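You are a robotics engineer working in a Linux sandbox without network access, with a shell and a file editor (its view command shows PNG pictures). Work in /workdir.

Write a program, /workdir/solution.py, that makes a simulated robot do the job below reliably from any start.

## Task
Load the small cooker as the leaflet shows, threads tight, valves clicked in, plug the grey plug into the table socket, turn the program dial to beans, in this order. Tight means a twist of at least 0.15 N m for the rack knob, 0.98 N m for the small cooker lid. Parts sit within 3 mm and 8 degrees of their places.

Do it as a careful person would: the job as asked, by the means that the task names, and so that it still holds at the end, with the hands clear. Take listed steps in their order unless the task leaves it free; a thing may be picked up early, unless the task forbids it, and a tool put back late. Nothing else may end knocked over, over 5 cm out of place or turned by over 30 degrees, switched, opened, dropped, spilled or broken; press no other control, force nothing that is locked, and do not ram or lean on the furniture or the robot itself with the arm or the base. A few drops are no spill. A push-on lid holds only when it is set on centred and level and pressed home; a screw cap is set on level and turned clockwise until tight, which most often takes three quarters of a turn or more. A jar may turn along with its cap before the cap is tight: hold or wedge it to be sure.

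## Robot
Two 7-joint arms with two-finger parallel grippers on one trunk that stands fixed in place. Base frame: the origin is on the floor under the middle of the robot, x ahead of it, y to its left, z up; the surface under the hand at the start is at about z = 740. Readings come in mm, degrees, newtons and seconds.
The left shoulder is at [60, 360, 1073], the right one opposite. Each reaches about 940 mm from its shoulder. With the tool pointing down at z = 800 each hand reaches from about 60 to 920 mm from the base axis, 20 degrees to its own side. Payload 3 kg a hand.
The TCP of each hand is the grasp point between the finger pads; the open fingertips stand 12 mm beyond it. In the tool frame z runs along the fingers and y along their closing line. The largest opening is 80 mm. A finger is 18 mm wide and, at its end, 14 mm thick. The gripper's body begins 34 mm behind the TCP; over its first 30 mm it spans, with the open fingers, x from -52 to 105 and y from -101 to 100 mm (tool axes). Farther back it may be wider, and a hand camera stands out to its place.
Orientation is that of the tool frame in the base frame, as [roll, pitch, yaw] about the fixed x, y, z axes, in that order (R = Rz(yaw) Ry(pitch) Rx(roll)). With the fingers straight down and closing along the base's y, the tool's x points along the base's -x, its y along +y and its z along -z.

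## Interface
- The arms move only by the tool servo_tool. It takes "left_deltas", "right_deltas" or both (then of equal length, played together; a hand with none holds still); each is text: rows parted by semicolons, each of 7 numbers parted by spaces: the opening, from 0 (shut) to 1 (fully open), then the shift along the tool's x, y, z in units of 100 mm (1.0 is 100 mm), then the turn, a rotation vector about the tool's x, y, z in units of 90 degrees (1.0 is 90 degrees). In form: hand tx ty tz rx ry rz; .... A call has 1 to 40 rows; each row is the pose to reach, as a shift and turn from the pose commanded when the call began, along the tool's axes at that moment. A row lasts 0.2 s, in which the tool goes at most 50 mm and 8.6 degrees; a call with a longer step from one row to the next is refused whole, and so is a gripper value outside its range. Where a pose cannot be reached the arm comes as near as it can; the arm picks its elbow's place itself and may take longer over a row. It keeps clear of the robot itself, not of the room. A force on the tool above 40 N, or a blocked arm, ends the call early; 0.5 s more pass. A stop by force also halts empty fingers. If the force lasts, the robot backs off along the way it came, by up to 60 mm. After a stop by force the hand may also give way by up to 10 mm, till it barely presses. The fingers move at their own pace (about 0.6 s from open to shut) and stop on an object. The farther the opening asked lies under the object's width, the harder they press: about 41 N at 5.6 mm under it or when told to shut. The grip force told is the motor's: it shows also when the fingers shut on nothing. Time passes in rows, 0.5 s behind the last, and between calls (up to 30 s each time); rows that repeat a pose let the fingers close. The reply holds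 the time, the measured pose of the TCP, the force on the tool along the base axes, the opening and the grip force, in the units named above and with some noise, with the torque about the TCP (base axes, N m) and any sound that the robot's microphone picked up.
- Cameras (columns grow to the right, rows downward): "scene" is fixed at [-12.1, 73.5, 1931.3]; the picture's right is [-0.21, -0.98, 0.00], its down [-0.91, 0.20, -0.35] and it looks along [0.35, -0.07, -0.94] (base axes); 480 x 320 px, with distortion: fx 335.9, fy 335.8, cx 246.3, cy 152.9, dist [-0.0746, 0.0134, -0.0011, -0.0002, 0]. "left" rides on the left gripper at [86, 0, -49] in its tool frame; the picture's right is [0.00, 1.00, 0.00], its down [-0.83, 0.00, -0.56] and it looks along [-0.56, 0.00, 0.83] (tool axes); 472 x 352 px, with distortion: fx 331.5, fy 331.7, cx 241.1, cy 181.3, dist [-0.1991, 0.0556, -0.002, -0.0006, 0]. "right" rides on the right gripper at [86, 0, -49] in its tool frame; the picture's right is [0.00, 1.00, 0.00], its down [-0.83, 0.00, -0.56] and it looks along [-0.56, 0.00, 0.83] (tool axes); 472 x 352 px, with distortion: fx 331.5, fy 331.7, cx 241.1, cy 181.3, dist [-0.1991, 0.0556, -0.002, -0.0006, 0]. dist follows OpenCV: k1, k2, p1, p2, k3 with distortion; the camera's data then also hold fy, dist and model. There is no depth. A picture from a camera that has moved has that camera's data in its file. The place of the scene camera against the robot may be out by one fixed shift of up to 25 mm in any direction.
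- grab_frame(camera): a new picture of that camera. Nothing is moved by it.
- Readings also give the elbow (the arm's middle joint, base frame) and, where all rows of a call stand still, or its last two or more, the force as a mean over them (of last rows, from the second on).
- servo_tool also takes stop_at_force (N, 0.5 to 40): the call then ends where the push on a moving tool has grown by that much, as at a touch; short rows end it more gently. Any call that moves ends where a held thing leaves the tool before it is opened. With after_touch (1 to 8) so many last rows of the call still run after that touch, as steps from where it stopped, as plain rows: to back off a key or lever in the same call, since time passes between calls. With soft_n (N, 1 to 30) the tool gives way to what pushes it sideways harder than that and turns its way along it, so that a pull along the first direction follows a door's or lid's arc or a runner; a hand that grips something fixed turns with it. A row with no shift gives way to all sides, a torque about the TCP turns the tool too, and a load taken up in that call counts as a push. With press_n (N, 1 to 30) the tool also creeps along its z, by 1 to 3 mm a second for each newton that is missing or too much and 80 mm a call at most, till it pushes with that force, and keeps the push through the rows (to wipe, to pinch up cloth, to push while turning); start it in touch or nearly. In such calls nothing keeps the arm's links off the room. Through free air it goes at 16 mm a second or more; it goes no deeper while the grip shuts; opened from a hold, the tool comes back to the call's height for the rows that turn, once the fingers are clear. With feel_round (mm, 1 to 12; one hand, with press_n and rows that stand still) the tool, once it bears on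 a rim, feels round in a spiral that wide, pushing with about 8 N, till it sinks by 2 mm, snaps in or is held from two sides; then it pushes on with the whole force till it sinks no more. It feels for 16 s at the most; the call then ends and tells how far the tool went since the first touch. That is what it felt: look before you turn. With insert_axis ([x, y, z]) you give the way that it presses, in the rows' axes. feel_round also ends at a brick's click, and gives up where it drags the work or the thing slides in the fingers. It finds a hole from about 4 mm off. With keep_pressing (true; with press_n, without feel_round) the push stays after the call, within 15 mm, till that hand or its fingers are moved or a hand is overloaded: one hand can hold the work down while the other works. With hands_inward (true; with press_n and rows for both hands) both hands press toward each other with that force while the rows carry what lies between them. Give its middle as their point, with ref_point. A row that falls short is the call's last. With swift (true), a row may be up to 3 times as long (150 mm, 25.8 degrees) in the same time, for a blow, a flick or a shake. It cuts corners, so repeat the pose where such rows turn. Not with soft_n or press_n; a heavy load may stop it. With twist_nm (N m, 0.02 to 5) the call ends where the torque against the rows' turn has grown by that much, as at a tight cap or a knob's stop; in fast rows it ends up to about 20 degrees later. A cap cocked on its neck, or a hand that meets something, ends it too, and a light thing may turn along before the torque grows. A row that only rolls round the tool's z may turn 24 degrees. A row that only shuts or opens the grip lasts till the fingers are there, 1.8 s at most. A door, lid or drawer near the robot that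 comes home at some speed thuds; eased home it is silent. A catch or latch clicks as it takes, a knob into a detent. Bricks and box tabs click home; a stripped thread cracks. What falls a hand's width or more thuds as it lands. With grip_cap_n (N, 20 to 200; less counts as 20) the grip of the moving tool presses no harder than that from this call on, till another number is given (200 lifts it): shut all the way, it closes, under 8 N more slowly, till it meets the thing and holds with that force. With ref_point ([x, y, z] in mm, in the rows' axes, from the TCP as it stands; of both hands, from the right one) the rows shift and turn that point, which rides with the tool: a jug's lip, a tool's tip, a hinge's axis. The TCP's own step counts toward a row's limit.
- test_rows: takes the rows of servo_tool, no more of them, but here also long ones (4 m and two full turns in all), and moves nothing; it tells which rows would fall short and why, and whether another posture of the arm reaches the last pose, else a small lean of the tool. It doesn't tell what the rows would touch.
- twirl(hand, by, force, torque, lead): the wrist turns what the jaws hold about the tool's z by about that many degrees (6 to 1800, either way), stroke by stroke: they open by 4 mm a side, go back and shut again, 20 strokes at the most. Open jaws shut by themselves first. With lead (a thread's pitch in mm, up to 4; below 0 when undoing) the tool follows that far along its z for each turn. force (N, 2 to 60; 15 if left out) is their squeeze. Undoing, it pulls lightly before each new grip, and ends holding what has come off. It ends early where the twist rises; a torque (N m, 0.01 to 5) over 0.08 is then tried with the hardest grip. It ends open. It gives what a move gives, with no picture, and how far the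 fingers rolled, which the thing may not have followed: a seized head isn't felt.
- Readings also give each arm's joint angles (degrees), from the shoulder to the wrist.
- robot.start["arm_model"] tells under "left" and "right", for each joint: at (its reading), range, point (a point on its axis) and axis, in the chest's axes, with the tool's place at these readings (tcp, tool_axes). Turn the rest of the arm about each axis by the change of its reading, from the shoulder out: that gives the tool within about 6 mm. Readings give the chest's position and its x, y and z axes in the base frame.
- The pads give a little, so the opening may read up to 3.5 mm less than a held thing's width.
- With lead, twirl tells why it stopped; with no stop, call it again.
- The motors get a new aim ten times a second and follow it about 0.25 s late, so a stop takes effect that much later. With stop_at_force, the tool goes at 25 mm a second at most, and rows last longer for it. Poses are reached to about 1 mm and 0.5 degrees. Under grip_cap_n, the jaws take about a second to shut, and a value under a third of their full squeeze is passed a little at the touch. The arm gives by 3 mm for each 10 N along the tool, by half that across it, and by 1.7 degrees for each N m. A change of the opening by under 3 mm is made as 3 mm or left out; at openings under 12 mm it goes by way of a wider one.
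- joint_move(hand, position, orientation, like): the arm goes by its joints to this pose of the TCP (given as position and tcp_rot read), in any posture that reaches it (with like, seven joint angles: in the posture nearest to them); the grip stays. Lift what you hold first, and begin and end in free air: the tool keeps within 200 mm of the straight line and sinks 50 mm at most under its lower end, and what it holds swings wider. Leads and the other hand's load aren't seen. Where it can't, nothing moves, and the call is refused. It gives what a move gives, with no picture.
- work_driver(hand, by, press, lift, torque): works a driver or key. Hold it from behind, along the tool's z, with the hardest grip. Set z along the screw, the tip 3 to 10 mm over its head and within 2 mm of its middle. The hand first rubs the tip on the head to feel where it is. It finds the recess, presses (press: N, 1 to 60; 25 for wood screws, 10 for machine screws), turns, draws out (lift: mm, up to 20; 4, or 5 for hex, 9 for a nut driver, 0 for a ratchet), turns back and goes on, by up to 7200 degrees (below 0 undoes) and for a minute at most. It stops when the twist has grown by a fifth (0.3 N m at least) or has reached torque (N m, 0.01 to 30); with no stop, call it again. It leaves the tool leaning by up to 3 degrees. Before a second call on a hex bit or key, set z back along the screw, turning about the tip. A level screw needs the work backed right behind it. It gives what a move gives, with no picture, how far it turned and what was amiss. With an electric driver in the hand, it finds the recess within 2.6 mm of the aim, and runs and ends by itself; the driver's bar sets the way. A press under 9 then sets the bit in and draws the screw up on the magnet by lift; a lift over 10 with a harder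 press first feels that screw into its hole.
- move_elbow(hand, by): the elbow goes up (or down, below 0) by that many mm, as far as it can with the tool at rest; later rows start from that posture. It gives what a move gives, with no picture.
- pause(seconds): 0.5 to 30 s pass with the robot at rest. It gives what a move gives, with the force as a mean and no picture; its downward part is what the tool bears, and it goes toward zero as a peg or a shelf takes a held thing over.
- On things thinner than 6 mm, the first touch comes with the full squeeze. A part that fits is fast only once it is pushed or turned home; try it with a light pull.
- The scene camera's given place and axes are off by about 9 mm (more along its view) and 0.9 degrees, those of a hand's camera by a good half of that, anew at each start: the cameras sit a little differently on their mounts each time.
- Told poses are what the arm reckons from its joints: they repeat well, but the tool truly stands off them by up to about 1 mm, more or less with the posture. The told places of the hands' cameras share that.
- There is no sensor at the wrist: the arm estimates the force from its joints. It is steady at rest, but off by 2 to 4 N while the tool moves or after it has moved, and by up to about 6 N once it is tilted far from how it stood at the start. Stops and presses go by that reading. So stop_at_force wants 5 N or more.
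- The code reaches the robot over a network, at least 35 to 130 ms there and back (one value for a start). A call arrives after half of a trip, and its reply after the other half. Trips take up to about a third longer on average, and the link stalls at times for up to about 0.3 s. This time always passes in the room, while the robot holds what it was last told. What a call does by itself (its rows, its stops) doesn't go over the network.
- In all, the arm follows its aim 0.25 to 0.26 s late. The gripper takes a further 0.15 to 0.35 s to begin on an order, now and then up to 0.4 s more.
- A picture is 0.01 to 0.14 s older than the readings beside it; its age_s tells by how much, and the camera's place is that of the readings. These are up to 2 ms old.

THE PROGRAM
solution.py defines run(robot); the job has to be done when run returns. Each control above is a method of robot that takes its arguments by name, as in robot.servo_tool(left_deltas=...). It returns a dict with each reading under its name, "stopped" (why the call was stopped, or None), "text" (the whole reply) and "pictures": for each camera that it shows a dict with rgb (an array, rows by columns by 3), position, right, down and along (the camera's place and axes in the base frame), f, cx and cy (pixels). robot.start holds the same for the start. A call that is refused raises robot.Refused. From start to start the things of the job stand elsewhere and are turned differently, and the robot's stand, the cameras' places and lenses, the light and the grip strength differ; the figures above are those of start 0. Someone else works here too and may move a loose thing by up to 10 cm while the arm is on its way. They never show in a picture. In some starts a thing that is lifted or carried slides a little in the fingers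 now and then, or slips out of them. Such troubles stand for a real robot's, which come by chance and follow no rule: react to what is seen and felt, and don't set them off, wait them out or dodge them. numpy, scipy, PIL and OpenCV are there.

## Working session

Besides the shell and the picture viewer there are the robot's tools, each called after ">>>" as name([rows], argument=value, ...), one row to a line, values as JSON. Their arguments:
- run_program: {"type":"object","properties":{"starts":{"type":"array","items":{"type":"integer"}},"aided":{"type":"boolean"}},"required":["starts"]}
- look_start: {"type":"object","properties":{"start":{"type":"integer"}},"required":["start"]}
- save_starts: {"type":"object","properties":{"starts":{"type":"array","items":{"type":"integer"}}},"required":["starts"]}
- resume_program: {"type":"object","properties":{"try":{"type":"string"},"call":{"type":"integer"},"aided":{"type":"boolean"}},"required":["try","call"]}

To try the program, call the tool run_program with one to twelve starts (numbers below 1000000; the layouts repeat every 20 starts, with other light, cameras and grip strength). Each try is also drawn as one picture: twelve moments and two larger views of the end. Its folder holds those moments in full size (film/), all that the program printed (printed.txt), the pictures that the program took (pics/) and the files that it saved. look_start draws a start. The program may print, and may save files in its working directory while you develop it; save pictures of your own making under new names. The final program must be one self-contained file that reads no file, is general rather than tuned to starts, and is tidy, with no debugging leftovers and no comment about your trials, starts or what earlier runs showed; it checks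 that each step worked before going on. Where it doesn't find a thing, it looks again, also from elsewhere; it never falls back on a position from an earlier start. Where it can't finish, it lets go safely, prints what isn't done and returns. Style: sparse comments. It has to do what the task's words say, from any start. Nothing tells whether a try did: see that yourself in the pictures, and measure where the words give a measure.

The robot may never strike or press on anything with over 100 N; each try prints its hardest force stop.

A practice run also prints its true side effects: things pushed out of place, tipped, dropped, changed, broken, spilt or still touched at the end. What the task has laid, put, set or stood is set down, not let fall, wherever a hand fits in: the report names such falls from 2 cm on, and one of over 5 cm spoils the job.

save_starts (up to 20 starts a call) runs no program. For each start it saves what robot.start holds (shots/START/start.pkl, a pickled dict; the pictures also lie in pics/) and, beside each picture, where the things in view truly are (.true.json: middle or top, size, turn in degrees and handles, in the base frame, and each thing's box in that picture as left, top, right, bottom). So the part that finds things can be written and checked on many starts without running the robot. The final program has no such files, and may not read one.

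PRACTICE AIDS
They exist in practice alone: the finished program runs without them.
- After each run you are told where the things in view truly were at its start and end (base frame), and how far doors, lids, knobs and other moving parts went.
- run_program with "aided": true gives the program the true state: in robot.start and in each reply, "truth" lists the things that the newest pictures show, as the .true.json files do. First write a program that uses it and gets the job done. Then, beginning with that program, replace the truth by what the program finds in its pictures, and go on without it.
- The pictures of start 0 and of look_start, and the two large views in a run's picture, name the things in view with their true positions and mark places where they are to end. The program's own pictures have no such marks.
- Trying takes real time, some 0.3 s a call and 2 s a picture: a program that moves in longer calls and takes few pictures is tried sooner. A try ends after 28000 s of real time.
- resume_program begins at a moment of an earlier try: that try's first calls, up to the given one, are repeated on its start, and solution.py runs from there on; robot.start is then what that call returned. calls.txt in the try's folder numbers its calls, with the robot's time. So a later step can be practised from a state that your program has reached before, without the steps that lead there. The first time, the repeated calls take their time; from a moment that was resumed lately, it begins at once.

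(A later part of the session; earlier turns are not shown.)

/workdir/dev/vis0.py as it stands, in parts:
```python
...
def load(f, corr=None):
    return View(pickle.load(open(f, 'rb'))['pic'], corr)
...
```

```bash
cd /workdir/dev; cat kin.py; cat kin2.py | tail -60; cat vis0.py fit0.py mont.py crop.py e7.py
```

```text
class Kin:
    def __init__(s, model, chest, axes):
        A = np.array(axes, float).T
        s.q0 = np.array(model['at'], float)
        s.lo, s.hi = np.array(model['range'], float).T
        s.pt = np.array(model['point']) @ A.T + chest
        s.ax = np.array(model['axis']) @ A.T
        s.ax /= np.linalg.norm(s.ax, axis=1)[:, None]
        s.tcp = A @ model['tcp'] + chest
        s.R0 = Rot.from_matrix(A @ np.array(model['tool_axes']).T).as_matrix()
        s.K = np.array([np.cross(np.eye(3), a) for a in s.ax])
        s.K2 = s.K @ s.K
    def fk(s, q):
        q = np.atleast_2d(q); d = np.radians(q - s.q0)
        R = np.tile(np.eye(3), (len(q), 1, 1)); t = np.zeros((len(q), 3)); P = []; A = []
        for i in range(7):
            P.append(R @ s.pt[i] + t); A.append(R @ s.ax[i])
            R = R @ (np.eye(3) + np.sin(d[:, i])[:, None, None] * s.K[i] + (1 - np.cos(d[:, i]))[:, None, None] * s.K2[i])
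            t = P[-1] - R @ s.pt[i]
        return R @ s.tcp + t, R @ s.R0, np.stack(P, 1), np.stack(A, 1)
    def ik(s, p, R, q, margin=3, it=40):
        q = np.atleast_2d(q).astype(float).copy(); lo, hi = s.lo + margin, s.hi - margin
        for _ in range(it):
            tp, tR, P, A = s.fk(q)
            e = np.hstack([p - tp, 300 * Rot.from_matrix(R @ tR.transpose(0, 2, 1)).as_rotvec()])
            err = np.linalg.norm(e, axis=1)
            if err.max() < .3: break
            J = np.concatenate([np.cross(A, tp[:, None] - P), 300 * A], 2).transpose(0, 2, 1)
            e = e * np.minimum(1, 120 / (err + 1e-9))[:, None]
            free = np.ones_like(q)
            for _ in range(2):
                Jf = J * free[:, None]
                dq = np.degrees(np.einsum('nij,ni->nj', Jf, np.linalg.solve(Jf @ Jf.transpose(0, 2, 1) + 200 * np.eye(6), e[..., None])[..., 0]))
                free = free * ~(((q <= lo) & (dq < 0)) | ((q >= hi) & (dq > 0)))
            q = np.clip(q + dq, lo, hi)
        return q, err
class Kin:
    def __init__(s, model, chest, axes):
        A = np.array(axes, float).T
        s.q0 = np.array(model['at'], float)
        s.lo, s.hi = np.array(model['range'], float).T
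        s.pt = np.array(model['point']) @ A.T + chest
        s.ax = np.array(model['axis']) @ A.T
        s.ax /= np.linalg.norm(s.ax, axis=1)[:, None]
        s.tcp = A @ model['tcp'] + chest
        s.R0 = Rot.from_matrix(A @ np.array(model['tool_axes']).T).as_matrix()
        s.K = np.array([np.cross(np.eye(3), a) for a in s.ax])
        s.K2 = s.K @ s.K
    def fk(s, q):
        q = np.atleast_2d(q); d = np.radians(q - s.q0)
        R = np.tile(np.eye(3), (len(q), 1, 1)); t = np.zeros((len(q), 3)); P = []; A = []
        for i in range(7):
            P.append(R @ s.pt[i] + t); A.append(R @ s.ax[i])
            R = R @ (np.eye(3) + np.sin(d[:, i])[:, None, None] * s.K[i] + (1 - np.cos(d[:, i]))[:, None, None] * s.K2[i])
            t = P[-1] - R @ s.pt[i]
        return R @ s.tcp + t, R @ s.R0, np.stack(P, 1), np.stack(A, 1)
    def ik(s, p, R, q, margin=3, it=40):
        q = np.atleast_2d(q).astype(float).copy(); lo, hi = s.lo + margin, s.hi - margin
        for _ in range(it):
            tp, tR, P, A = s.fk(q)
            e = np.hstack([p - tp, 300 * Rot.from_matrix(R @ tR.transpose(0, 2, 1)).as_rotvec()])
            err = np.linalg.norm(e, axis=1)
            if err.max() < .3: break
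            J = np.concatenate([np.cross(A, tp[:, None] - P), 300 * A], 2).transpose(0, 2, 1)
            e = e * np.minimum(1, 120 / (err + 1e-9))[:, None]
            free = np.ones_like(q)
            for _ in range(2):
                Jf = J * free[:, None]
                dq = np.degrees(np.einsum('nij,ni->nj', Jf, np.linalg.solve(Jf @ Jf.transpose(0, 2, 1) + 200 * np.eye(6), e[..., None])[..., 0]))
                free = free * ~(((q <= lo) & (dq < 0)) | ((q >= hi) & (dq > 0)))
            q = np.clip(q + dq, lo, hi)
        return q, err
MODEL={'left': {'at': [-0.47, -8.26, 4.2, 132.06, 0.73, 56.2, 3.33], 'range': [[-164.0, 164.0], [-99.0, 99.0], [-164.0, 164.0], [6.0, 174.0], [-164.0, 164.0], [-33.0, 179.0], [-209.0, 119.0]], 'point': [[60.0, 360.0, 0.0], [60.0, 360.0, 0.0], [14.6, 359.6, 312.7], [96.1, 354.3, 324.5], [460.4, 332.3, 179.4], [460.4, 332.3, 179.4], [548.2, 327.3, 72.3]], 'axis': [[0.0, 0.0, -1.0], [-0.0082, 1.0, 0.0], [0.1437, 0.0012, -0.9896], [0.0643, 0.9979, 0.0105], [-0.8294, 0.0476, 0.5566], [0.0572, 0.9984, -0.0001], [0.0003, 0.0001, 1.0]], 'slides': [False, False, False, False, False, False, False], 'tcp': [548.2, 327.3, -27.7], 'tool_axes': [[-1.0, -0.0009, 0.0003], [-0.0009, 1.0, -0.0001], [-0.0003, -0.0001, -1.0]]}, 'right': {'at': [10.86, 9.58, 4.8, 94.72, -0.84, 75.74, 15.78], 'range': [[-164.0, 164.0], [-99.0, 99.0], [-164.0, 164.0], [6.0, 174.0], [-164.0, 164.0], [-33.0, 179.0], [-209.0, 119.0]], 'point': [[60.0, -360.0, 0.0], [60.0, -360.0, 0.0], [111.6, -350.1, 311.6], [190.0, -328.0, 297.9], [567.9, -222.3, 283.2], [567.9, -222.3, 283.2], [652.6, -198.4, 176.2]], 'axis': [[0.0, 0.0, 1.0], [-0.1884, 0.9821, 0.0], [0.1634, 0.0314, 0.9861], [-0.2688, 0.9631, 0.0139], [0.9326, 0.2638, -0.2465], [-0.2723, 0.9622, -0.0003], [0.0, -0.0003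, -1.0]], 'slides': [False, False, False, False, False, False, False], 'tcp': [652.6, -198.5, 76.2], 'tool_axes': [[-1.0, -0.0003, 0.0], [-0.0003, 1.0, -0.0003], [0.0, -0.0003, -1.0]]}}

KIN={h:Kin(MODEL[h],A(0,0,1073.1),np.eye(3)) for h in MODEL}
def best_q(h,poses,n=60):
    k=KIN[h]; rng=np.random.default_rng(0)
    q=np.vstack([[0,0,0,120,0,60,0],rng.uniform(k.lo,k.hi,(n,7))]); cost=np.zeros(len(q)); Q=[]
    for p,R in poses:
        q,e=k.ik(np.array(p,float),R,q); Q.append(q); m=np.minimum(q-k.lo,k.hi-q)
        cost+=(e>1)*1e4+(100/(m+3)).sum(1)+abs(q[:,2])*.1+abs(q[:,4])*.05
    i=cost.argmin(); print('   plan',cost[i].round(),[a[i].round() for a in Q]); return Q[0][i]
def jump(H,*poses):
    q=best_q(H.name,poses); p,R=poses[0]
    H.b.call('joint_move',hand=H.name,position=[float(v) for v in p],orientation=Rot.from_matrix(R).as_euler('xyz',degrees=True).tolist(),like=q.tolist()); H.state('jump')
import numpy as np, cv2, pickle, glob
from scipy.spatial.transform import Rotation as Rot
from scipy.optimize import least_squares
class View:
    def __init__(s, pic, corr=None):
        s.rgb = pic['rgb']; s.p0 = np.array(pic['position'], float)
        s.R0 = Rot.from_matrix(np.array([pic['right'], pic['down'], pic['along']], float).T).as_matrix()
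        s.K = np.array([[pic['f'], 0, pic['cx']], [0, pic.get('fy', pic['f']), pic['cy']], [0, 0, 1.]])
        s.dist = np.array(pic['dist'], float); s.set(np.zeros(6) if corr is None else corr)
    def set(s, c):
        s.p = s.p0 + s.R0 @ c[:3]; s.R = s.R0 @ Rot.from_rotvec(c[3:6], degrees=True).as_matrix()
    def proj(s, P):
        c = (np.asarray(P, float) - s.p) @ s.R
        x, y = c[..., 0] / c[..., 2], c[..., 1] / c[..., 2]
        k1, k2, p1, p2, k3 = s.dist; r = x * x + y * y; f = 1 + r * (k1 + r * (k2 + r * k3))
        return np.stack([s.K[0, 0] * (x * f + 2 * p1 * x * y + p2 * (r + 2 * x * x)) + s.K[0, 2], s.K[1, 1] * (y * f + p1 * (r + 2 * y * y) + 2 * p2 * x * y) + s.K[1, 2]], -1)
    def norm(s, uv):
        uv = np.asarray(uv, float)
        n = cv2.undistortPointsIter(uv.reshape(-1, 1, 2), s.K, s.dist, None, None, (3, 30, 1e-8)).reshape(uv.shape)
        return np.concatenate([n, np.ones(uv.shape[:-1] + (1,))], -1)
    def ray(s, uv):
        d = s.norm(uv) @ s.R.T
        return d / np.linalg.norm(d, axis=-1, keepdims=True)
    def at_z(s, uv, z):
        d = s.ray(uv); return s.p + d * ((z - s.p[2]) / d[..., 2])[..., None]
def load(f, corr=None):
    return View(pickle.load(open(f, 'rb'))['pic'], corr)
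def tri(vs, uvs):
    A = np.zeros((3, 3)); b = np.zeros(3)
    for v, uv in zip(vs, uvs):
        d = v.ray(uv); M = np.eye(3) - np.outer(d, d); A += M; b += M @ v.p
    P = np.linalg.solve(A, b)
    return P, [np.linalg.norm(v.proj(P) - uv) for v, uv in zip(vs, uvs)]
exec(open('/workdir/dev/vis0.py').read())
np.set_printoptions(precision=2,suppress=True,linewidth=160)
def circle(c, r, n=60, a0=0, a1=360):
    a = np.radians(np.linspace(a0, a1, n, endpoint=False))
    return np.array(c, float) + r * np.stack([np.cos(a), np.sin(a), 0 * a], 1), np.stack([-np.sin(a), np.cos(a), 0 * a], 1)
def seg(a, b, n=10):
    a = np.array(a, float); b = np.array(b, float); t = (np.arange(n) + .5)[:, None] / n
    return a + t * (b - a), np.tile((b - a) / np.linalg.norm(b - a), (n, 1))
def cat(*L): return np.vstack([l[0] for l in L]), np.vstack([l[1] for l in L])
def sample(img, uv):
    return cv2.remap(img, uv[..., 0].astype(np.float32), uv[..., 1].astype(np.float32), cv2.INTER_CUBIC, borderMode=cv2.BORDER_REPLICATE)
def search(v, P, T, reach):
    if not hasattr(v, 'img'): v.img = cv2.GaussianBlur(np.sqrt(v.rgb.astype(np.float32) / 255) * 255, (0, 0), .6)
    uv = v.proj(P); t = v.proj(P + T * .1) - uv; t /= np.linalg.norm(t, axis=1)[:, None] + 1e-9; n = t[:, ::-1] * [1, -1]
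    s = np.arange(-reach - 1, reach + 1.01, .5)
    prof = sum(sample(v.img, uv[:, None] + s[None, :, None] * n[:, None] + k * t[:, None]) for k in (-1, 0, 1)) / 3
    g = np.linalg.norm(prof[:, 2:] - prof[:, :-2], axis=2); s = s[1:-1]
    pk = (g[:, 1:-1] >= g[:, 2:]) & (g[:, 1:-1] > g[:, :-2])
    sc = np.where(pk, np.sqrt(g[:, 1:-1]) * np.exp(-.5 * (s[1:-1] / reach) ** 2), 0)
    k = sc.argmax(1) + 1; i = np.arange(len(P)); a, b, c = g[i, k - 1], g[i, k], g[i, k + 1]
    d = s[k] + .25 * (a - c) / np.minimum(a - 2 * b + c, -1e-6)
    ok = (sc.max(1) > 0) & (b > 3) & (uv[:, 0] > 4) & (uv[:, 0] < 467) & (uv[:, 1] > 4) & (uv[:, 1] < 347) & (((P - v.p) @ v.R[:, 2]) > 30)
    ok &= ~((uv[:, 1] > 275) & (abs(abs(uv[:, 0] - 241) - 155) < 75))
    return uv + d[:, None] * n, n, ok * np.minimum(1, b / 10)
def fit(par, free, obs, reaches=(8, 5, 3, 2, 1.5)):
    """par: dict name->array; obs: list of (view, calib name, fn(par, view)->(P,T))"""
    par = {k: np.atleast_1d(np.array(v, float)) for k, v in par.items()}
    def put(x):
        i = 0
        for k in free: par[k] = x[i:i + len(par[k])]; i += len(par[k])
        for v, c, f in obs: v.set(par[c])
    x = np.concatenate([par[k] for k in free]); x0 = x.copy()
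    for reach in reaches:
        put(x); S = [search(v, *f(par, v), reach) for v, c, f in obs]
        def res(x):
            put(x)
            return np.concatenate([w * np.sum((v.proj(f(par, v)[0]) - t) * n, 1) for (v, c, f), (t, n, w) in zip(obs, S)] + [(x - x0) * .01])
        r = least_squares(res, x, loss='cauchy', f_scale=max(.3, reach / 4), max_nfev=12); x = r.x
    e = res(x); w = np.concatenate([s[2] for s in S]); e = e[:len(w)][w > 0]
    sd = np.sqrt(np.diag(np.linalg.inv(r.jac.T @ r.jac))) * .4; i = 0
    print('n', len(e), 'med', np.median(abs(e)))
    for k in free: print('  ', k, par[k], '+-', sd[i:i + len(par[k])]); i += len(par[k])
    return par
def draw(par, obs, out, sc=2, cols=3, crop=None, gam=.7):
    ims = {}
    for v, c, f in obs:
        v.set(par[c])
        if id(v) not in ims: ims[id(v)] = [cv2.resize((255*(v.rgb[..., ::-1]/255.)**gam).astype(np.uint8), None, fx=sc, fy=sc, interpolation=cv2.INTER_CUBIC), []]
        for u in v.proj(f(par, v)[0]):
            if abs(u).max() < 2000: cv2.circle(ims[id(v)][0], tuple(np.round((u + .5) * sc - .5).astype(int).tolist()), 1, (255, 0, 255), -1); ims[id(v)][1].append((u + .5) * sc)
    L = []
    for im, us in ims.values():
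        if crop:
            us = np.array(us); c = (us.min(0) + us.max(0)) / 2; im = cv2.getRectSubPix(im, crop, tuple(np.round(c).tolist()))
        L.append(im[::-1, ::-1])
    while len(L) % cols: L.append(L[0] * 0)
    cv2.imwrite(out, np.vstack([np.hstack(L[i:i + cols]) for i in range(0, len(L), cols)]))
def Rz(a): return Rot.from_euler('z', a, degrees=True).as_matrix()
def rect(c, yaw, a, b, n=8):
    R = Rz(yaw); q = [np.array(c) + R @ [sx * a / 2, sy * b / 2, 0] for sx, sy in [(1, 1), (-1, 1), (-1, -1), (1, -1)]]
    return cat(*[seg(q[i], q[(i + 1) % 4], n) for i in range(4)])
def sides(v, a, b, r, n=6):
    a = np.array(a, float); b = np.array(b, float); ax = (b - a) / np.linalg.norm(b - a)
    e = v.p - a; e -= ax * (e @ ax); D = np.linalg.norm(e); e /= D; s = np.cross(ax, e); k = min(r / D, 1)
    return cat(*[seg(a + o, b + o, n) for o in [r * (k * e + g * np.sqrt(1 - k * k) * s) for g in (1, -1)]])
def near(v, c, r, n=20, half=70):
    a = np.degrees(np.arctan2(v.p[1] - c[1], v.p[0] - c[0])); return circle(c, r, n, a - half, a + half)
import sys, numpy as np
from PIL import Image, ImageDraw
# usage: mont.py out cols scale rot gamma files...
out, cols, sc, rot, gam = sys.argv[1], int(sys.argv[2]), float(sys.argv[3]), int(sys.argv[4]), float(sys.argv[5])
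fs = sys.argv[6:]
ims = []
for f in fs:
    im = Image.open(f).convert('RGB').rotate(rot, expand=True)
    im = im.resize((int(im.width * sc), int(im.height * sc)), Image.LANCZOS)
    if gam != 1: im = Image.fromarray((255 * (np.asarray(im) / 255.) ** gam).astype(np.uint8))
    ImageDraw.Draw(im).text((3, 3), '/'.join(f.split('/')[-2:])[-40:], fill=(255, 0, 255))
    ims.append(im)
w = max(i.width for i in ims); h = max(i.height for i in ims)
W = Image.new('RGB', (w * cols, h * ((len(ims) + cols - 1) // cols)))
for k, im in enumerate(ims): W.paste(im, (w * (k % cols), h * (k // cols)))
W.save(out)
import sys, cv2, numpy as np
# crop.py out gamma file,cx,cy,half ... ; coordinates in the 180-rotated picture (1x); grid labelled in those coordinates
out=sys.argv[1]; gam=float(sys.argv[2]); L=[]
for a in sys.argv[3:]:
    f,cx,cy,h=a.split(','); cx,cy,h=int(cx),int(cy),int(h); im=cv2.imread(f)[::-1,::-1]
    S=600; sc=S/(2*h)
    M=np.array([[sc,0,-(cx-h)*sc],[0,sc,-(cy-h)*sc]]); c=cv2.warpAffine(im,M,(S,S),flags=cv2.INTER_CUBIC); c=(255*(c/255.)**gam).astype(np.uint8)
    st=10 if h<=60 else 20
    for x in range((cx-h)//st*st+st,cx+h,st):
        X=int((x-cx+h)*sc); cv2.putText(c,str(x),(X-12,12),0,.38,(0,255,255),1)
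        for y in range((cy-h)//st*st+st,cy+h,st): cv2.circle(c,(X,int((y-cy+h)*sc)),1,(0,255,255),-1)
    for y in range((cy-h)//st*st+st,cy+h,st): cv2.putText(c,str(y),(0,int((y-cy+h)*sc)+4),0,.38,(0,255,255),1)
    L.append(c)
while len(L)%3: L.append(L[0]*0)
cv2.imwrite(out,np.vstack([np.hstack(L[i:i+3]) for i in range(0,len(L),3)]))
def both(b, L, R, tl, tr):
    rows = {}; n = 1
    for H, (p, Rm) in ((L, tl), (R, tr)):
        d = H.R.T @ (p - H.p); w = Rot.from_matrix(H.R.T @ Rm).as_rotvec(degrees=True)
        rows[H.name] = d, w; n = max(n, np.ceil(np.linalg.norm(d) / 110), np.ceil(np.linalg.norm(w) / 18))
    fs = [(1 - np.cos(np.pi * (i + 1) / (n + 1))) / 2 * .5 + .5 * (i + 1) / (n + 1) for i in range(int(n) + 1)] + [1, 1]
    b.call('servo_tool', swift=True, **{h + '_deltas': ';'.join(' '.join('%.5f' % v for v in [1, *(d * f / 100), *(w * f / 90)]) for f in fs) for h, (d, w) in rows.items()})
    for H, (p, Rm) in ((L, tl), (R, tr)):
        if np.linalg.norm(H.p - p) > 3 or b.last['stopped']: H.state('short %s' % p)
def vp(t, d, yaw, pitch):
    R = down(yaw, pitch); return np.array(t, float) - R @ A(-.5627, 0, .8266) * d - R @ CAM_P, R
def run(robot):
    b = Bot(robot); L = Hand(b, 'left'); R = Hand(b, 'right'); T = {}
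    def upd():
        for t in b.last.get('truth') or []: T[t['name']] = np.array(t['centre'])
    upd()
    C = T['small cooker'] * [1, 1, 0] + [2, 2, 0]
    def step(nl, tl, nr, tr):
        both(b, L, R, tl, tr)
        if nl: L.snap('L_' + nl); upd()
        if nr: R.snap('R_' + nr); upd()
    step('over', vp([540, 280, 740], 600, 0, -30), 'over', vp([540, -320, 740], 600, 0, -30))
    step('ck1', vp(C + [-50, 0, 925], 300, 0, -34), 'spoon', vp(T['rice spoon'], 380, 0, -25))
    step('ck2', vp(C + [-20, 30, 925], 280, -70, -10), 'plug', vp(T['grey plug'] + [20, 0, 0], 260, 0, -5))
    step('ck3', vp(C + [-40, 0, 925], 280, 35, -5), 'sock', vp(T['table socket'] + [-30, 0, -10], 200, 0, 22))
    step('dial', vp(C + [-120, 0, 850], 230, 0, 15), None, vp(T['table socket'] + [-30, 0, -10], 350, 0, 0))
    step('small1', vp(C + [-190, 0, 740], 410, 0, -34), 'lid', vp(T['small cooker lid'] + [30, 0, 0], 330, 0, -20))
    step('small2', vp(C + [-150, 270, 740], 410, 0, -34), 'lid2', vp(T['small cooker lid'] + [0, 0, 0], 300, 50, -20))
    step('pot', vp(T['small inner pot'] + [0, 0, 70], 260, 0, -10), 'ck1', vp(C + [-50, 0, 925], 300, 0, -34))
    step('bean', vp(T['bean pan'], 300, 0, -10), 'ck2', vp(C + [20, -40, 925], 280, 100, -10))
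    step('rice', vp(T['rice pan'] + [30, 0, 0], 330, 0, -20), 'ck3', vp(C + [-40, 0, 925], 280, -30, -5))
    step(None, vp(T['rice pan'] + [130, 0, 0], 380, 0, -20), 'leaf', vp(T['leaflet'], 380, 0, 21))
    pickle.dump(T, open('T.pkl', 'wb'))
```

```bash
cd /workdir; mkdir -p tmp; python dev/mont.py tmp/a.png 4 1 180 0.8 runs/009_start*/R_leaf.png; python dev/mont.py tmp/b.png 4 1 180 0.7 runs/009_start*/L_dial.png
```

```text
(no output)
```

View /workdir/tmp/a.png

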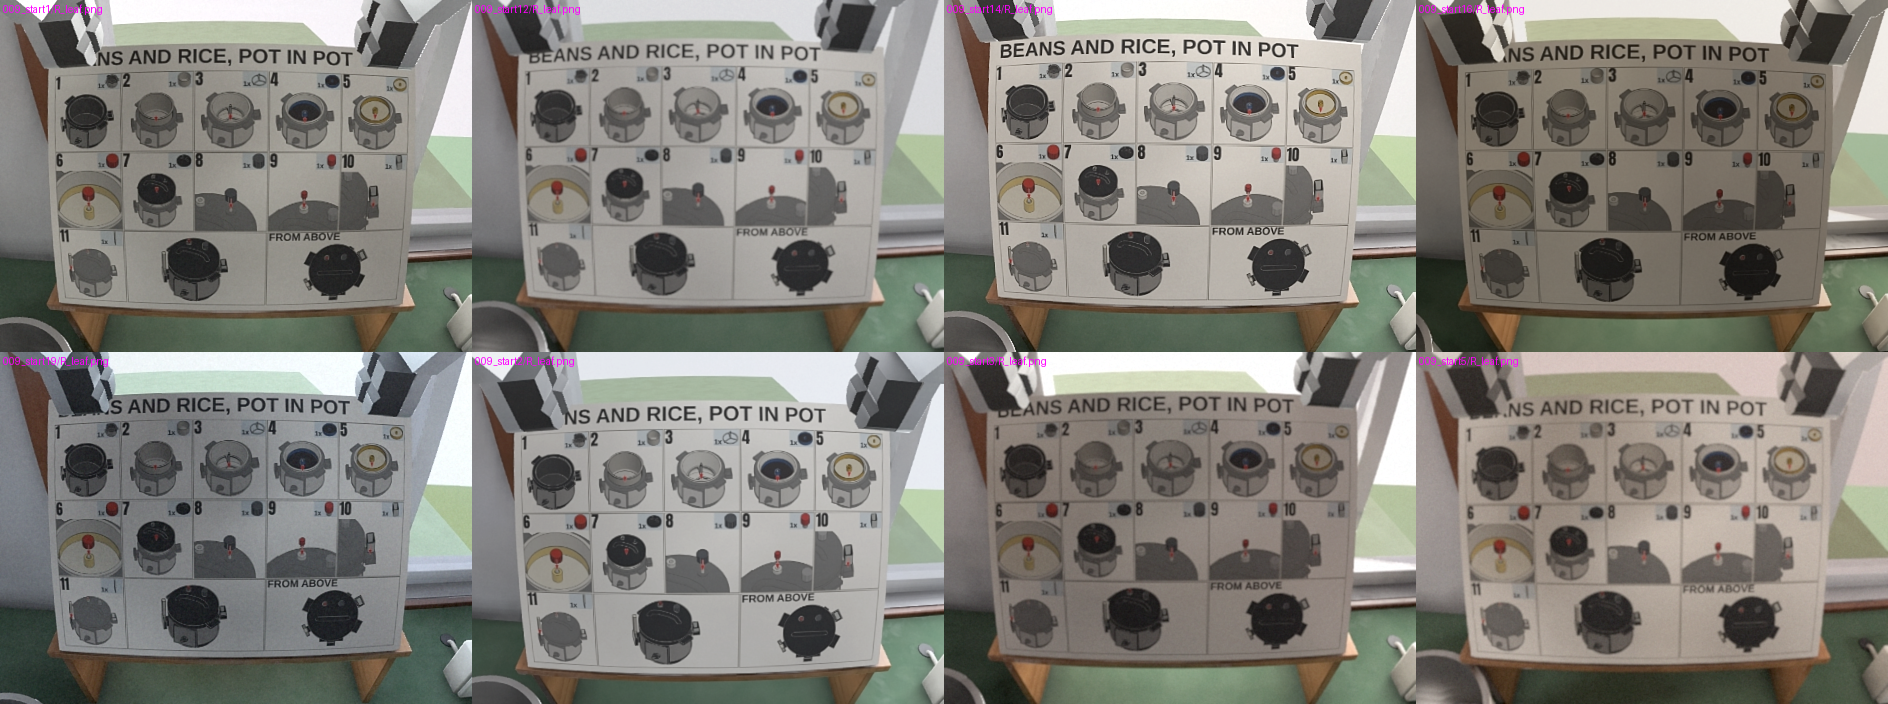

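View /workdir/tmp/b.png

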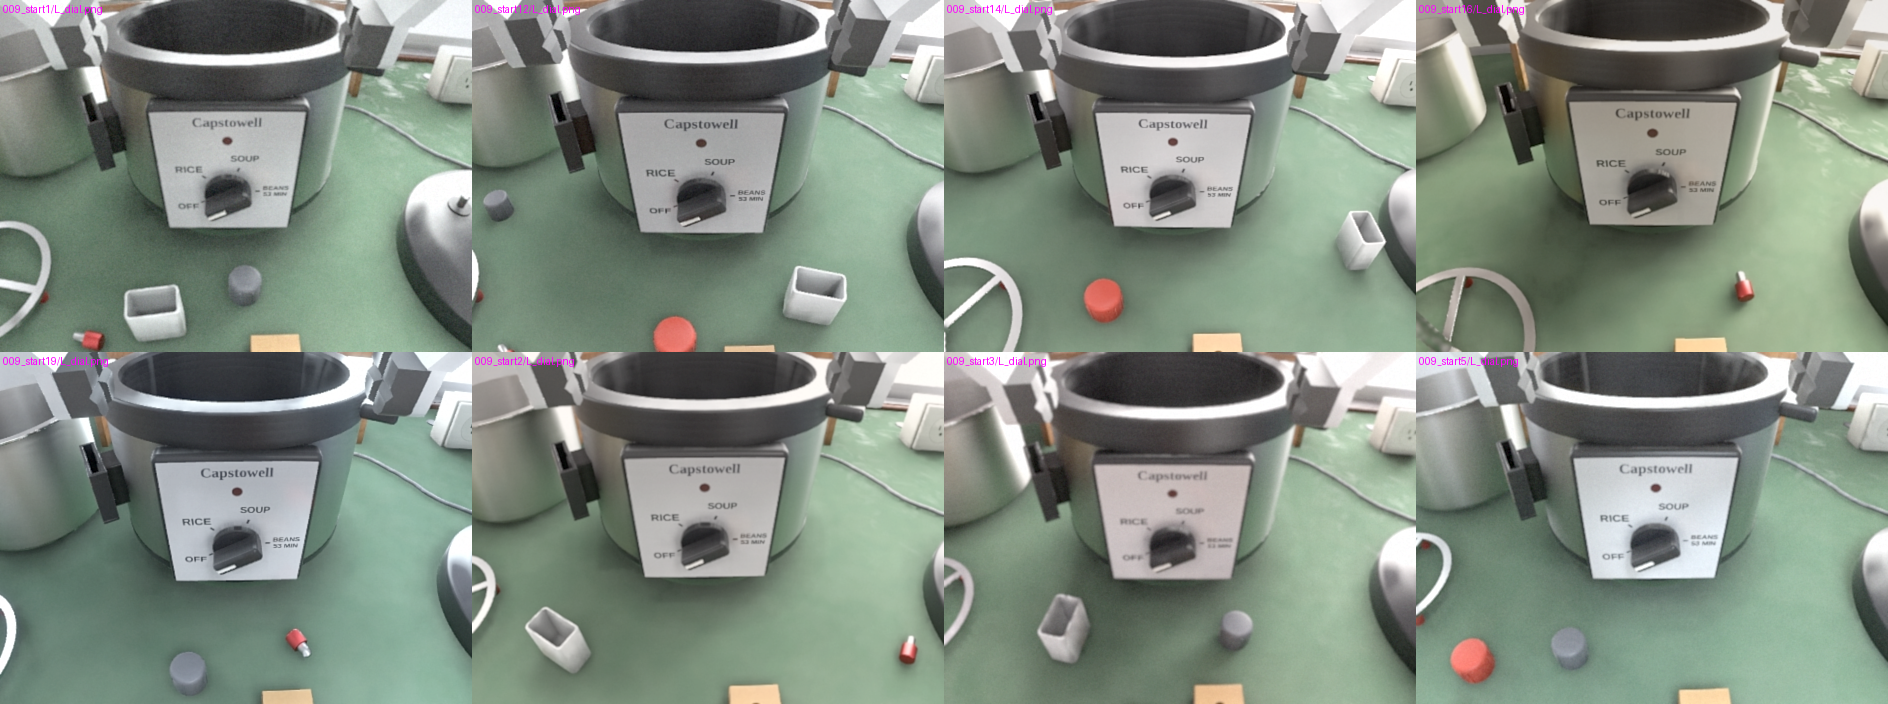

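```bash
cd /workdir; cat dev/e6.py; python - <<'E'
import pickle
d=pickle.load(open('runs/009_start1/L_over.pkl','rb'))
seen=set()
import glob
for f in glob.glob('runs/009_start1/[LR]_*.pkl'):
    for t in pickle.load(open(f,'rb'))['truth']:
        if t['name'] not in seen:
            seen.add(t['name']); print({k:v for k,v in t.items() if k not in('box','boxes')})
E
```

```text
def run(robot):
    b = Bot(robot); L = Hand(b, 'left'); R = Hand(b, 'right')
    Rg = down(-20); P = A(299, 43, 740)
    L.by([0,0,80])
    jump(L,(P+[-10,0,280],Rg),(P+[0,0,15],Rg),(C+[0,0,920],down(0)))
    L.move(P + [-10, 0, 90], Rg, g=50); L.snap('knob0')
    L.move(P + [0, 0, 40], Rg); L.move(P + [0, 0, 16], Rg, step=5, stop_at_force=8); L.state('down'); L.jaws(0); L.state('shut'); L.snap('knob1')
    L.by([-10, 0, 30]); L.by([0, 0, 200])
    L.go(C + [-1, 0, 940], down(0)) if L.move(C+[0,0,985],down(0)) else 0; L.snap('knob2'); truth(b, 'rack')
    L.move(C + [-1, 0, 910], down(0), step=2, stop_at_force=6); L.state('in'); L.snap('knob3'); truth(b, 'rack')
    for i in range(2):
        o=b.call('twirl', hand='left', by=1200, force=20, torque=0.25, lead=1); L.state('twirl'); L.snap('knob%d'%(4+i)); truth(b, 'rack','rice pan')
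        if 'tight' in o['text'] or 'twist' in o['text']: break
    L.grip=L.gap/80
    L.by([0,0,100],g=80); L.snap('knob6'); L.move([400,330,1100])
    P = A(335, -296, 821); Rg = down(126)
    jump(R,(P+[0,0,200],Rg),(P,Rg),(C+[0,0,1050],Rg),(C+[0,0,1000],down(80)))
    R.go(P+[0,0,80],Rg,g=60); R.snap('lid0'); R.go(P+[0,0,3],Rg,step=20); R.jaws(0); R.state('shut'); R.snap('lid1')
    R.by([0,0,240],step=30); R.state('lift'); truth(b,'lid')
    off=A(-10,-7,0)
    R.go(C+off+[0,0,1064],Rg); R.snap('lid2'); truth(b,'lid')
    R.move(C+off+[0,0,990],Rg,step=4,stop_at_force=8); R.state('on'); R.snap('lid3'); truth(b,'lid')
{'name': 'small inner pot', 'centre': [620.0, 240.0, 810.0], 'size': [200.0, 200.0, 140.0], 'yaw': -93.0, 'tilt': 0, 'foot_top_z': [740.0, 880.0]}
{'name': 'pan rack', 'centre': [376.0, 206.0, 796.0], 'size': [140.0, 140.0, 112.0], 'yaw': -96.0, 'tilt': 0, 'foot_top_z': [740.0, 852.0]}
{'name': 'bean pan', 'centre': [642.0, 493.0, 761.0], 'size': [164.0, 164.0, 42.0], 'yaw': 139.0, 'tilt': 0, 'foot_top_z': [740.0, 782.0]}
{'name': 'rice pan', 'centre': [372.0, 478.0, 761.0], 'size': [164.0, 164.0, 42.0], 'yaw': 114.0, 'tilt': 0, 'foot_top_z': [740.0, 782.0]}
{'name': 'drip cup', 'centre': [351.0, 31.0, 761.0], 'size': [40.0, 24.0, 42.0], 'yaw': -80.0, 'tilt': 0, 'foot_top_z': [740.0, 782.0]}
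{'name': 'rice spoon', 'centre': [470.0, -537.0, 747.0], 'size': [50.0, 14.0, 170.0], 'yaw': -58.0, 'tilt': 90, 'foot_top_z': [740.0, 754.0]}
{'name': 'rack knob', 'centre': [278.0, 325.0, 751.0], 'size': [30.0, 30.0, 22.0], 'yaw': 29.0, 'tilt': 0, 'foot_top_z': [740.0, 762.0]}
{'name': 'small cooker lid', 'centre': [401.0, -304.0, 786.0], 'size': [230.0, 230.0, 92.0], 'yaw': -1.0, 'tilt': 0, 'foot_top_z': [740.0, 832.0], 'handles': [[401.0, -316.0, 821.0]]}
{'name': 'steam valve', 'centre': [383.0, -38.0, 752.0], 'size': [27.0, 27.0, 24.0], 'yaw': -153.0, 'tilt': 0, 'foot_top_z': [740.0, 764.0]}
{'name': 'float valve', 'centre': [334.0, 87.0, 747.0], 'size': [14.0, 14.0, 24.0], 'yaw': -98.0, 'tilt': 91, 'foot_top_z': [740.0, 754.0]}
{'name': 'grey plug', 'centre': [635.0, -444.0, 752.0], 'size': [27.0, 24.0, 60.0], 'yaw': -90.0, 'tilt': 90, 'foot_top_z': [740.0, 764.0]}
{'name': 'table socket', 'centre': [742.0, -444.0, 787.0], 'size': [84.0, 84.0, 23.0], 'yaw': -90.0, 'tilt': 90, 'foot_top_z': [745.0, 829.0]}
{'name': 'program dial', 'centre': [413.0, -24.0, 827.0], 'handles': [[407.0, -24.0, 827.0]], 'moves': 'turns', 'axis': [1.0, 0.0, 0.0], 'pivot': [420.0, -24.0, 827.0], 'now': 0.0, 'shut_open': [0.0, 210.0]}
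{'name': 'leaflet', 'centre': [828.0, -24.0, 1033.0], 'size': [420.0, 193.0, 265.0], 'yaw': -90.0, 'tilt': 0, 'foot_top_z': [900.0, 1165.0]}
{'name': 'small cooker', 'centre': [538.0, -26.0, 832.0], 'size': [281.0, 234.0, 185.0], 'yaw': -90.0, 'tilt': 0, 'foot_top_z': [740.0, 925.0]}
{'name': 'small cooker cord', 'centre': [627.0, -274.0, 748.0], 'corners': [[548.0, -409.0, 744.0], [604.0, -444.0, 752.0], [691.0, -139.0, 753.0], [640.0, -94.0, 770.0]], 'top_z': 771.0}
{'name': 'pin block', 'centre': [320.0, -59.0, 748.0], 'size': [36.0, 36.0, 16.0], 'yaw': -90.0, 'tilt': 0, 'foot_top_z': [740.0, 756.0]}
```

```bash
cd /workdir; python dev/mont.py tmp/a.png 4 1 180 0.8 runs/009_start5/[LR]_{over,small1,small2,pot,bean,rice,spoon,plug,sock,lid,lid2,ck2}.png 2>&1 | tail -1; ls runs/009_start5
```

```text
L_bean.pkl
L_bean.png
L_ck1.pkl
L_ck1.png
L_ck2.pkl
L_ck2.png
L_ck3.pkl
L_ck3.png
L_dial.pkl
L_dial.png
L_over.pkl
L_over.png
L_pot.pkl
L_pot.png
L_rice.pkl
L_rice.png
L_small1.pkl
L_small1.png
L_small2.pkl
L_small2.png
R_ck1.pkl
R_ck1.png
R_ck2.pkl
R_ck2.png
R_ck3.pkl
R_ck3.png
R_leaf.pkl
R_leaf.png
R_lid.pkl
R_lid.png
R_lid2.pkl
R_lid2.png
R_over.pkl
R_over.png
R_plug.pkl
R_plug.png
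R_sock.pkl
R_sock.png
R_spoon.pkl
R_spoon.png
T.pkl
calls.txt
film
film.png
pics
printed.txt
solution.py
```

```bash
cd /workdir; d=runs/009_start5; python dev/mont.py tmp/a.png 4 1 180 0.8 $d/L_{over,small1,small2,pot,bean,rice}.png $d/R_{over,spoon,plug,sock,lid,ck2}.png
```

```text
(no output)
```

View /workdir/tmp/a.png

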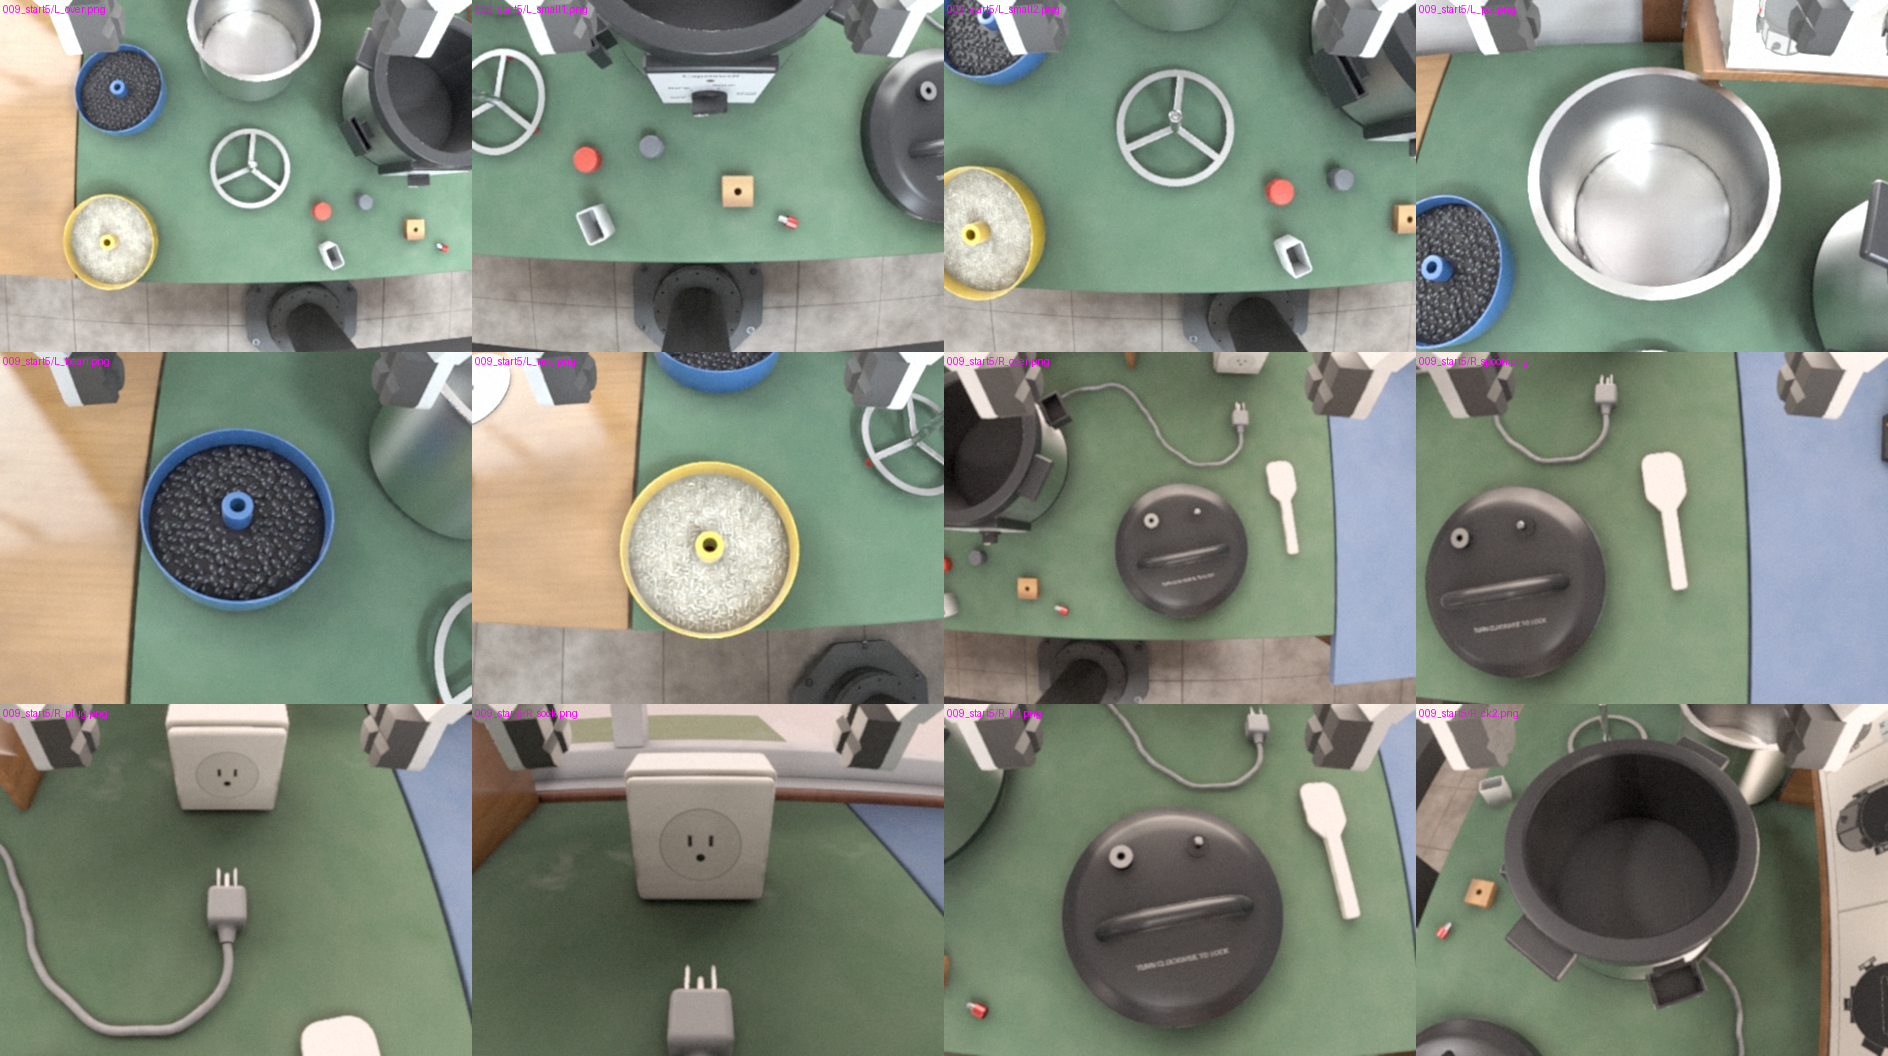

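```bash
cd /workdir; cat dev/t5.py | head -60; python - <<'E'
import json,glob,numpy as np
for s in range(20):
    T={}
    for f in glob.glob(f'shots/{s}/**/*.true.json',recursive=True):
        d=json.load(open(f)); 
        for t in (d if isinstance(d,list) else d.get('things',d)): T[t['name']]=t
    c=np.array(T['small cooker']['centre'])[:2]+2
    print(s,c,*['%s %s %s'%(k,(np.array(T[n]['centre'][:2])-c).astype(int).tolist(),int(T[n]['yaw']) if k in('fv','cup','lid','sp') else '') if n in T else k+' ?' for k,n in dict(pot='small inner pot',rack='pan rack',kn='rack knob',sv='steam valve',fv='float valve',cup='drip cup',lid='small cooker lid',sp='rice spoon').items()])
E
```

```text
__name__='x'; exec(open('dev/t4.py').read())
obs=[]
def add(names,f):
    for n in names.split(): obs.append((V[n],'R' if n in RN else 'L',f))
par=dict(L=CL,R=CR,potc=[577,296,880],potr=[99.5,91.5],bean=[578,517,782],beanr=[13,6.5,81.3],rice=[304,503,782],rack=[324,284,756],rackr=[70,62],ck=[490,26,925],ckr=[113.5,98],blk=[270,-9,756],blkr=[36,4],lid=[345,-289],lidr=[115,762],seat=[371,-218,800],seatr=[11,4],knob=[299,43,762,14],steam=[242,111,764,13],cup=[307,119,782,-65],cupd=[40,24])
add('pot_top cooker_top',lambda p,v:cat(*[circle(p['potc'],r) for r in p['potr']]))
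add('bean_top bean_side pot_top',lambda p,v:cat(*[circle(p['bean'],r,30) for r in p['beanr']]))
add('rice_a rack_top',lambda p,v:cat(*[circle(p['rice'],r,30) for r in p['beanr']]))
add('rack_top rack_side cooker_top small_top',lambda p,v:cat(*[circle(p['rack'],r) for r in p['rackr']]))
add('cooker_top cooker_a cooker_b',lambda p,v:cat(*[circle(p['ck'],r) for r in p['ckr']]))
add('small_top small_a small_b cooker_top cooker_a rack_side lid_side cooker_b',lambda p,v:cat(rect(p['blk'],0,p['blkr'][0],p['blkr'][0]),circle(p['blk'],p['blkr'][1],12)))
add('lid_top cooker_top',lambda p,v:circle([*p['lid'],p['lidr'][1]],p['lidr'][0]))
add('small_top small_a small_b rack_top cooker_a',lambda p,v:circle(p['knob'][:3],p['knob'][3],24))
add('small_top small_a small_b rack_top',lambda p,v:circle(p['steam'][:3],p['steam'][3],24))
add('small_top small_a small_b rack_top',lambda p,v:rect(p['cup'][:3],p['cup'][3],*p['cupd']))
par=fit(par,['L','R'],obs,(10,6,4))
par=fit(par,[k for k in par if k[:4]!='seat'],obs,(4,3,2,1.5))
0 [490.  26.] pot [87, 270]  rack [-166, 258]  kn [-191, 17]  sv [-248, 85]  fv ? cup [-183, 93] -65 lid [-145, -315] -54 sp [-61, -522] -98
1 [540. -24.] pot [80, 264]  rack [-164, 230]  kn [-262, 349]  sv [-157, -14]  fv ? cup [-189, 55] -80 lid [-139, -280] -1 sp [-70, -513] -58
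2 [590. -74.] pot [90, 263]  rack [-139, 272]  kn [-270, 185]  sv [-265, -150]  fv ? cup [-169, 119] 62 lid [-158, -331] -95 sp [-28, -516] -96
3 [ 490. -124.] pot [79, 301]  rack [-145, 262]  kn [-277, -27]  sv [-152, -54]  fv ? cup [-158, 90] 170 lid [-145, -315] -54 sp [-165, -522] -96
4 [540. -24.] pot [71, 269]  rack [-209, 287]  kn [-71, 262]  sv [-163, 11]  fv ? cup [-211, -121] 175 lid [-150, -290] -176 sp [-53, -517] -65
5 [640. -24.] pot [112, 273]  rack [-103, 275]  kn [-181, 148]  sv [-166, 68]  fv ? cup [-258, 134] 23 lid [-148, -311] -79 sp [-71, -502] -82
6 [540. -24.] pot [63, 270]  rack [-163, 237]  kn [-180, 47]  sv [-241, 125]  fv ? cup [-161, -143] 123 lid [-149, -321] 91 sp [-64, -534] -103
7 [590. -24.] pot [108, 276]  rack [-97, 294]  kn [-228, 138]  sv [-273, 59]  fv ? cup [-162, 9] 1 lid [-145, -315] -54 sp [-142, -524] -79
8 [490. -24.] pot [72, 286]  rack [-171, 255]  kn [-162, -47]  sv [-246, 46]  fv [-268, -125] -37 cup [-179, -120] -166 lid [-145, -315] -54 sp [-121, -535] -105
9 [490. -74.] pot [86, 285]  rack [-191, 265]  kn [-166, 145]  sv [-156, -13]  fv ? cup [-224, 153] -57 lid [-145, -315] -54 sp [-154, -524] -91
10 [590. -74.] pot [111, 306]  rack ? kn [-183, -130]  sv [-172, 77]  fv ? cup [-168, 14] 172 lid [-143, -311] 6 sp [-112, -530] -86
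11 [540. -24.] pot [105, 269]  rack [-193, 266]  kn [-169, 13]  sv [-292, -4]  fv [-43, 252] 54 cup [-176, -85] -176 lid [-145, -315] -54 sp [-73, -519] -104
12 [640.  26.] pot [100, 268]  rack [-182, 263]  kn [-196, 19]  sv [-64, 223]  fv [-218, 147] -132 cup [-167, -88] -105 lid [-145, -315] -54 sp [-161, -509] -96
13 [540. -24.] pot [89, 261]  rack [-160, 248]  kn [-170, 116]  sv [-157, -6]  fv ? cup [-218, -96] 10 lid [-145, -315] -54 sp [-66, -515] -84
14 [490. -74.] pot [82, 260]  rack ? kn [-173, 56]  sv ? fv ? cup [-119, -180] 0 lid [-125, -336] -90 sp [-93, -507] -87
15 [540. -24.] pot [96, 271]  rack [-155, 249]  kn [-282, 400]  sv [-277, 289]  fv ? cup [-234, 67] -169 lid [-145, -315] -54 sp [-200, -512] -87
16 [ 590. -124.] pot [95, 339]  rack [-219, 152]  kn [-163, 325]  sv [-157, 268]  fv ? cup [-257, -116] 108 lid [-153, -302] -13 sp [-108, -533] -87
17 [540.  26.] pot [85, 276]  rack [-206, 250]  kn [-281, 97]  sv [-195, 81]  fv ? cup [-238, -108] 30 lid [-145, -315] -54 sp [-102, -520] -77
18 [540. -24.] pot [106, 263]  rack [-142, 325]  kn [-203, -108]  sv [-277, 195]  fv ? cup [-110, 194] 113 lid [-145, -315] -54 sp [-25, -529] -108
19 [590.  26.] pot [42, 262]  rack [-183, 261]  kn [-276, -79]  sv [-186, 38]  fv [-160, -52] 31 cup [-268, 53] -177 lid [-145, -315] -54 sp [-75, -510] -91
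```

```bash
cd /workdir; d=runs/009_start14; python dev/mont.py tmp/a.png 3 1.35 180 0.6 $d/L_{ck1,ck2,ck3}.png $d/R_{ck1,ck2,ck3}.png; ls runs/004_start0 runs/003_start0; cat dev/t4.py
```

```text
runs/003_start0:
calls.txt
film
film.png
leaf_0_-130.pkl
leaf_0_-130.png
leaf_0_0.pkl
leaf_0_0.png
leaf_0_130.pkl
leaf_0_130.png
leaf_1_-130.pkl
leaf_1_-130.png
leaf_1_0.pkl
leaf_1_0.png
leaf_1_130.pkl
leaf_1_130.png
leaf_2_-130.pkl
leaf_2_-130.png
leaf_2_0.pkl
leaf_2_0.png
leaf_2_130.pkl
leaf_2_130.png
leaf_all.pkl
leaf_all.png
pics
printed.txt
solution.py

runs/004_start0:
bean_side.pkl
bean_side.png
bean_top.pkl
bean_top.png
calls.txt
cooker_a.pkl
cooker_a.png
cooker_b.pkl
cooker_b.png
cooker_top.pkl
cooker_top.png
dial_a.pkl
dial_a.png
film
film.png
lid_side.pkl
lid_side.png
lid_top.pkl
lid_top.png
pics
plug_side.pkl
plug_side.png
plug_top.pkl
plug_top.png
pot_top.pkl
pot_top.png
printed.txt
rack_side.pkl
rack_side.png
rack_top.pkl
rack_top.png
rice_a.pkl
rice_a.png
small_a.pkl
small_a.png
small_b.pkl
small_b.png
small_top.pkl
small_top.png
solution.py
spoon_side.pkl
spoon_side.png
spoon_top.pkl
spoon_top.png
exec(open('dev/fit0.py').read())
V={n:load('runs/004_start0/'+n+'.pkl') for n in 'pot_top bean_top bean_side rice_a rack_top rack_side small_top small_a small_b cooker_top cooker_a dial_a lid_top lid_side spoon_top spoon_side plug_top plug_side cooker_b'.split()}
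RN='lid_top lid_side spoon_top spoon_side plug_top plug_side cooker_b'.split()
CL=np.array([-4.06,-5.08,1.84,-.28,.15,-.07]); CR=np.array([5.21,-2.76,-3.84,-.12,.11,-.16])
for n,v in V.items(): v.set(CR if n in RN else CL)
def px(x,y,sc=2): return np.array([471-((x%(472*sc)+.5)/sc-.5),351-((y%(352*sc)+.5)/sc-.5)])
C=np.array([490,26,740])
def T(tag,*a,sc=2,o=C):
    P,e=tri([V[x[0]] for x in a],[px(x[1],x[2],x[3] if len(x)>3 else sc) for x in a]); d=P-o
    print(tag,P,d,'r %.1f az %.1f'%(np.hypot(*d[:2]),np.degrees(np.arctan2(d[1],d[0]))),np.array(e))
if __name__=='__main__':
    T('spoonh',('cooker_a',1301,674),('dial_a',3,922))
    T('spoonh2',('cooker_a',1449,678),('dial_a',55,974))
    T('spoonh3',('cooker_a',1448,645),('dial_a',90,958))
    T('driph',('cooker_top',675,170),('cooker_b',1549,1001))
    T('driph',('cooker_top',714,243),('cooker_b',1501,1082))
    T('handle',('cooker_top',735,397),('cooker_b',1287,1105))
    T('handle',('cooker_top',687,502),('cooker_b',1100,1110))
    T('handleL',('cooker_top',178,265),('cooker_a',1128,528))
    T('panel',('small_top',319,843),('small_b',1224,992),('dial_a',320,1215))
    T('stud',('rack_top',453,330),('rack_side',1393,196),('cooker_top',55,595))
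    T('seat',('cooker_top',818,513),('cooker_a',1708,250),('lid_top',231,203,1.4),('lid_side',989,165,1.4),o=[345,-289,740])
    T('pin',('cooker_top',901,447),('cooker_a',1673,177),('lid_top',323,134,1.4),('lid_side',1094,203,1.4),o=[345,-289,740])
    T('sockgnd',('plug_top',993,593,1.4),('plug_side',1651,677,1.4),('dial_a',776,829),o=[692,-394,740])
    T('sockL',('plug_top',979,585,1.4),('plug_side',1637,652,1.4),o=[692,-394,740])
    T('sockR',('plug_top',1009,585,1.4),('plug_side',1666,652,1.4),o=[692,-394,740])
```

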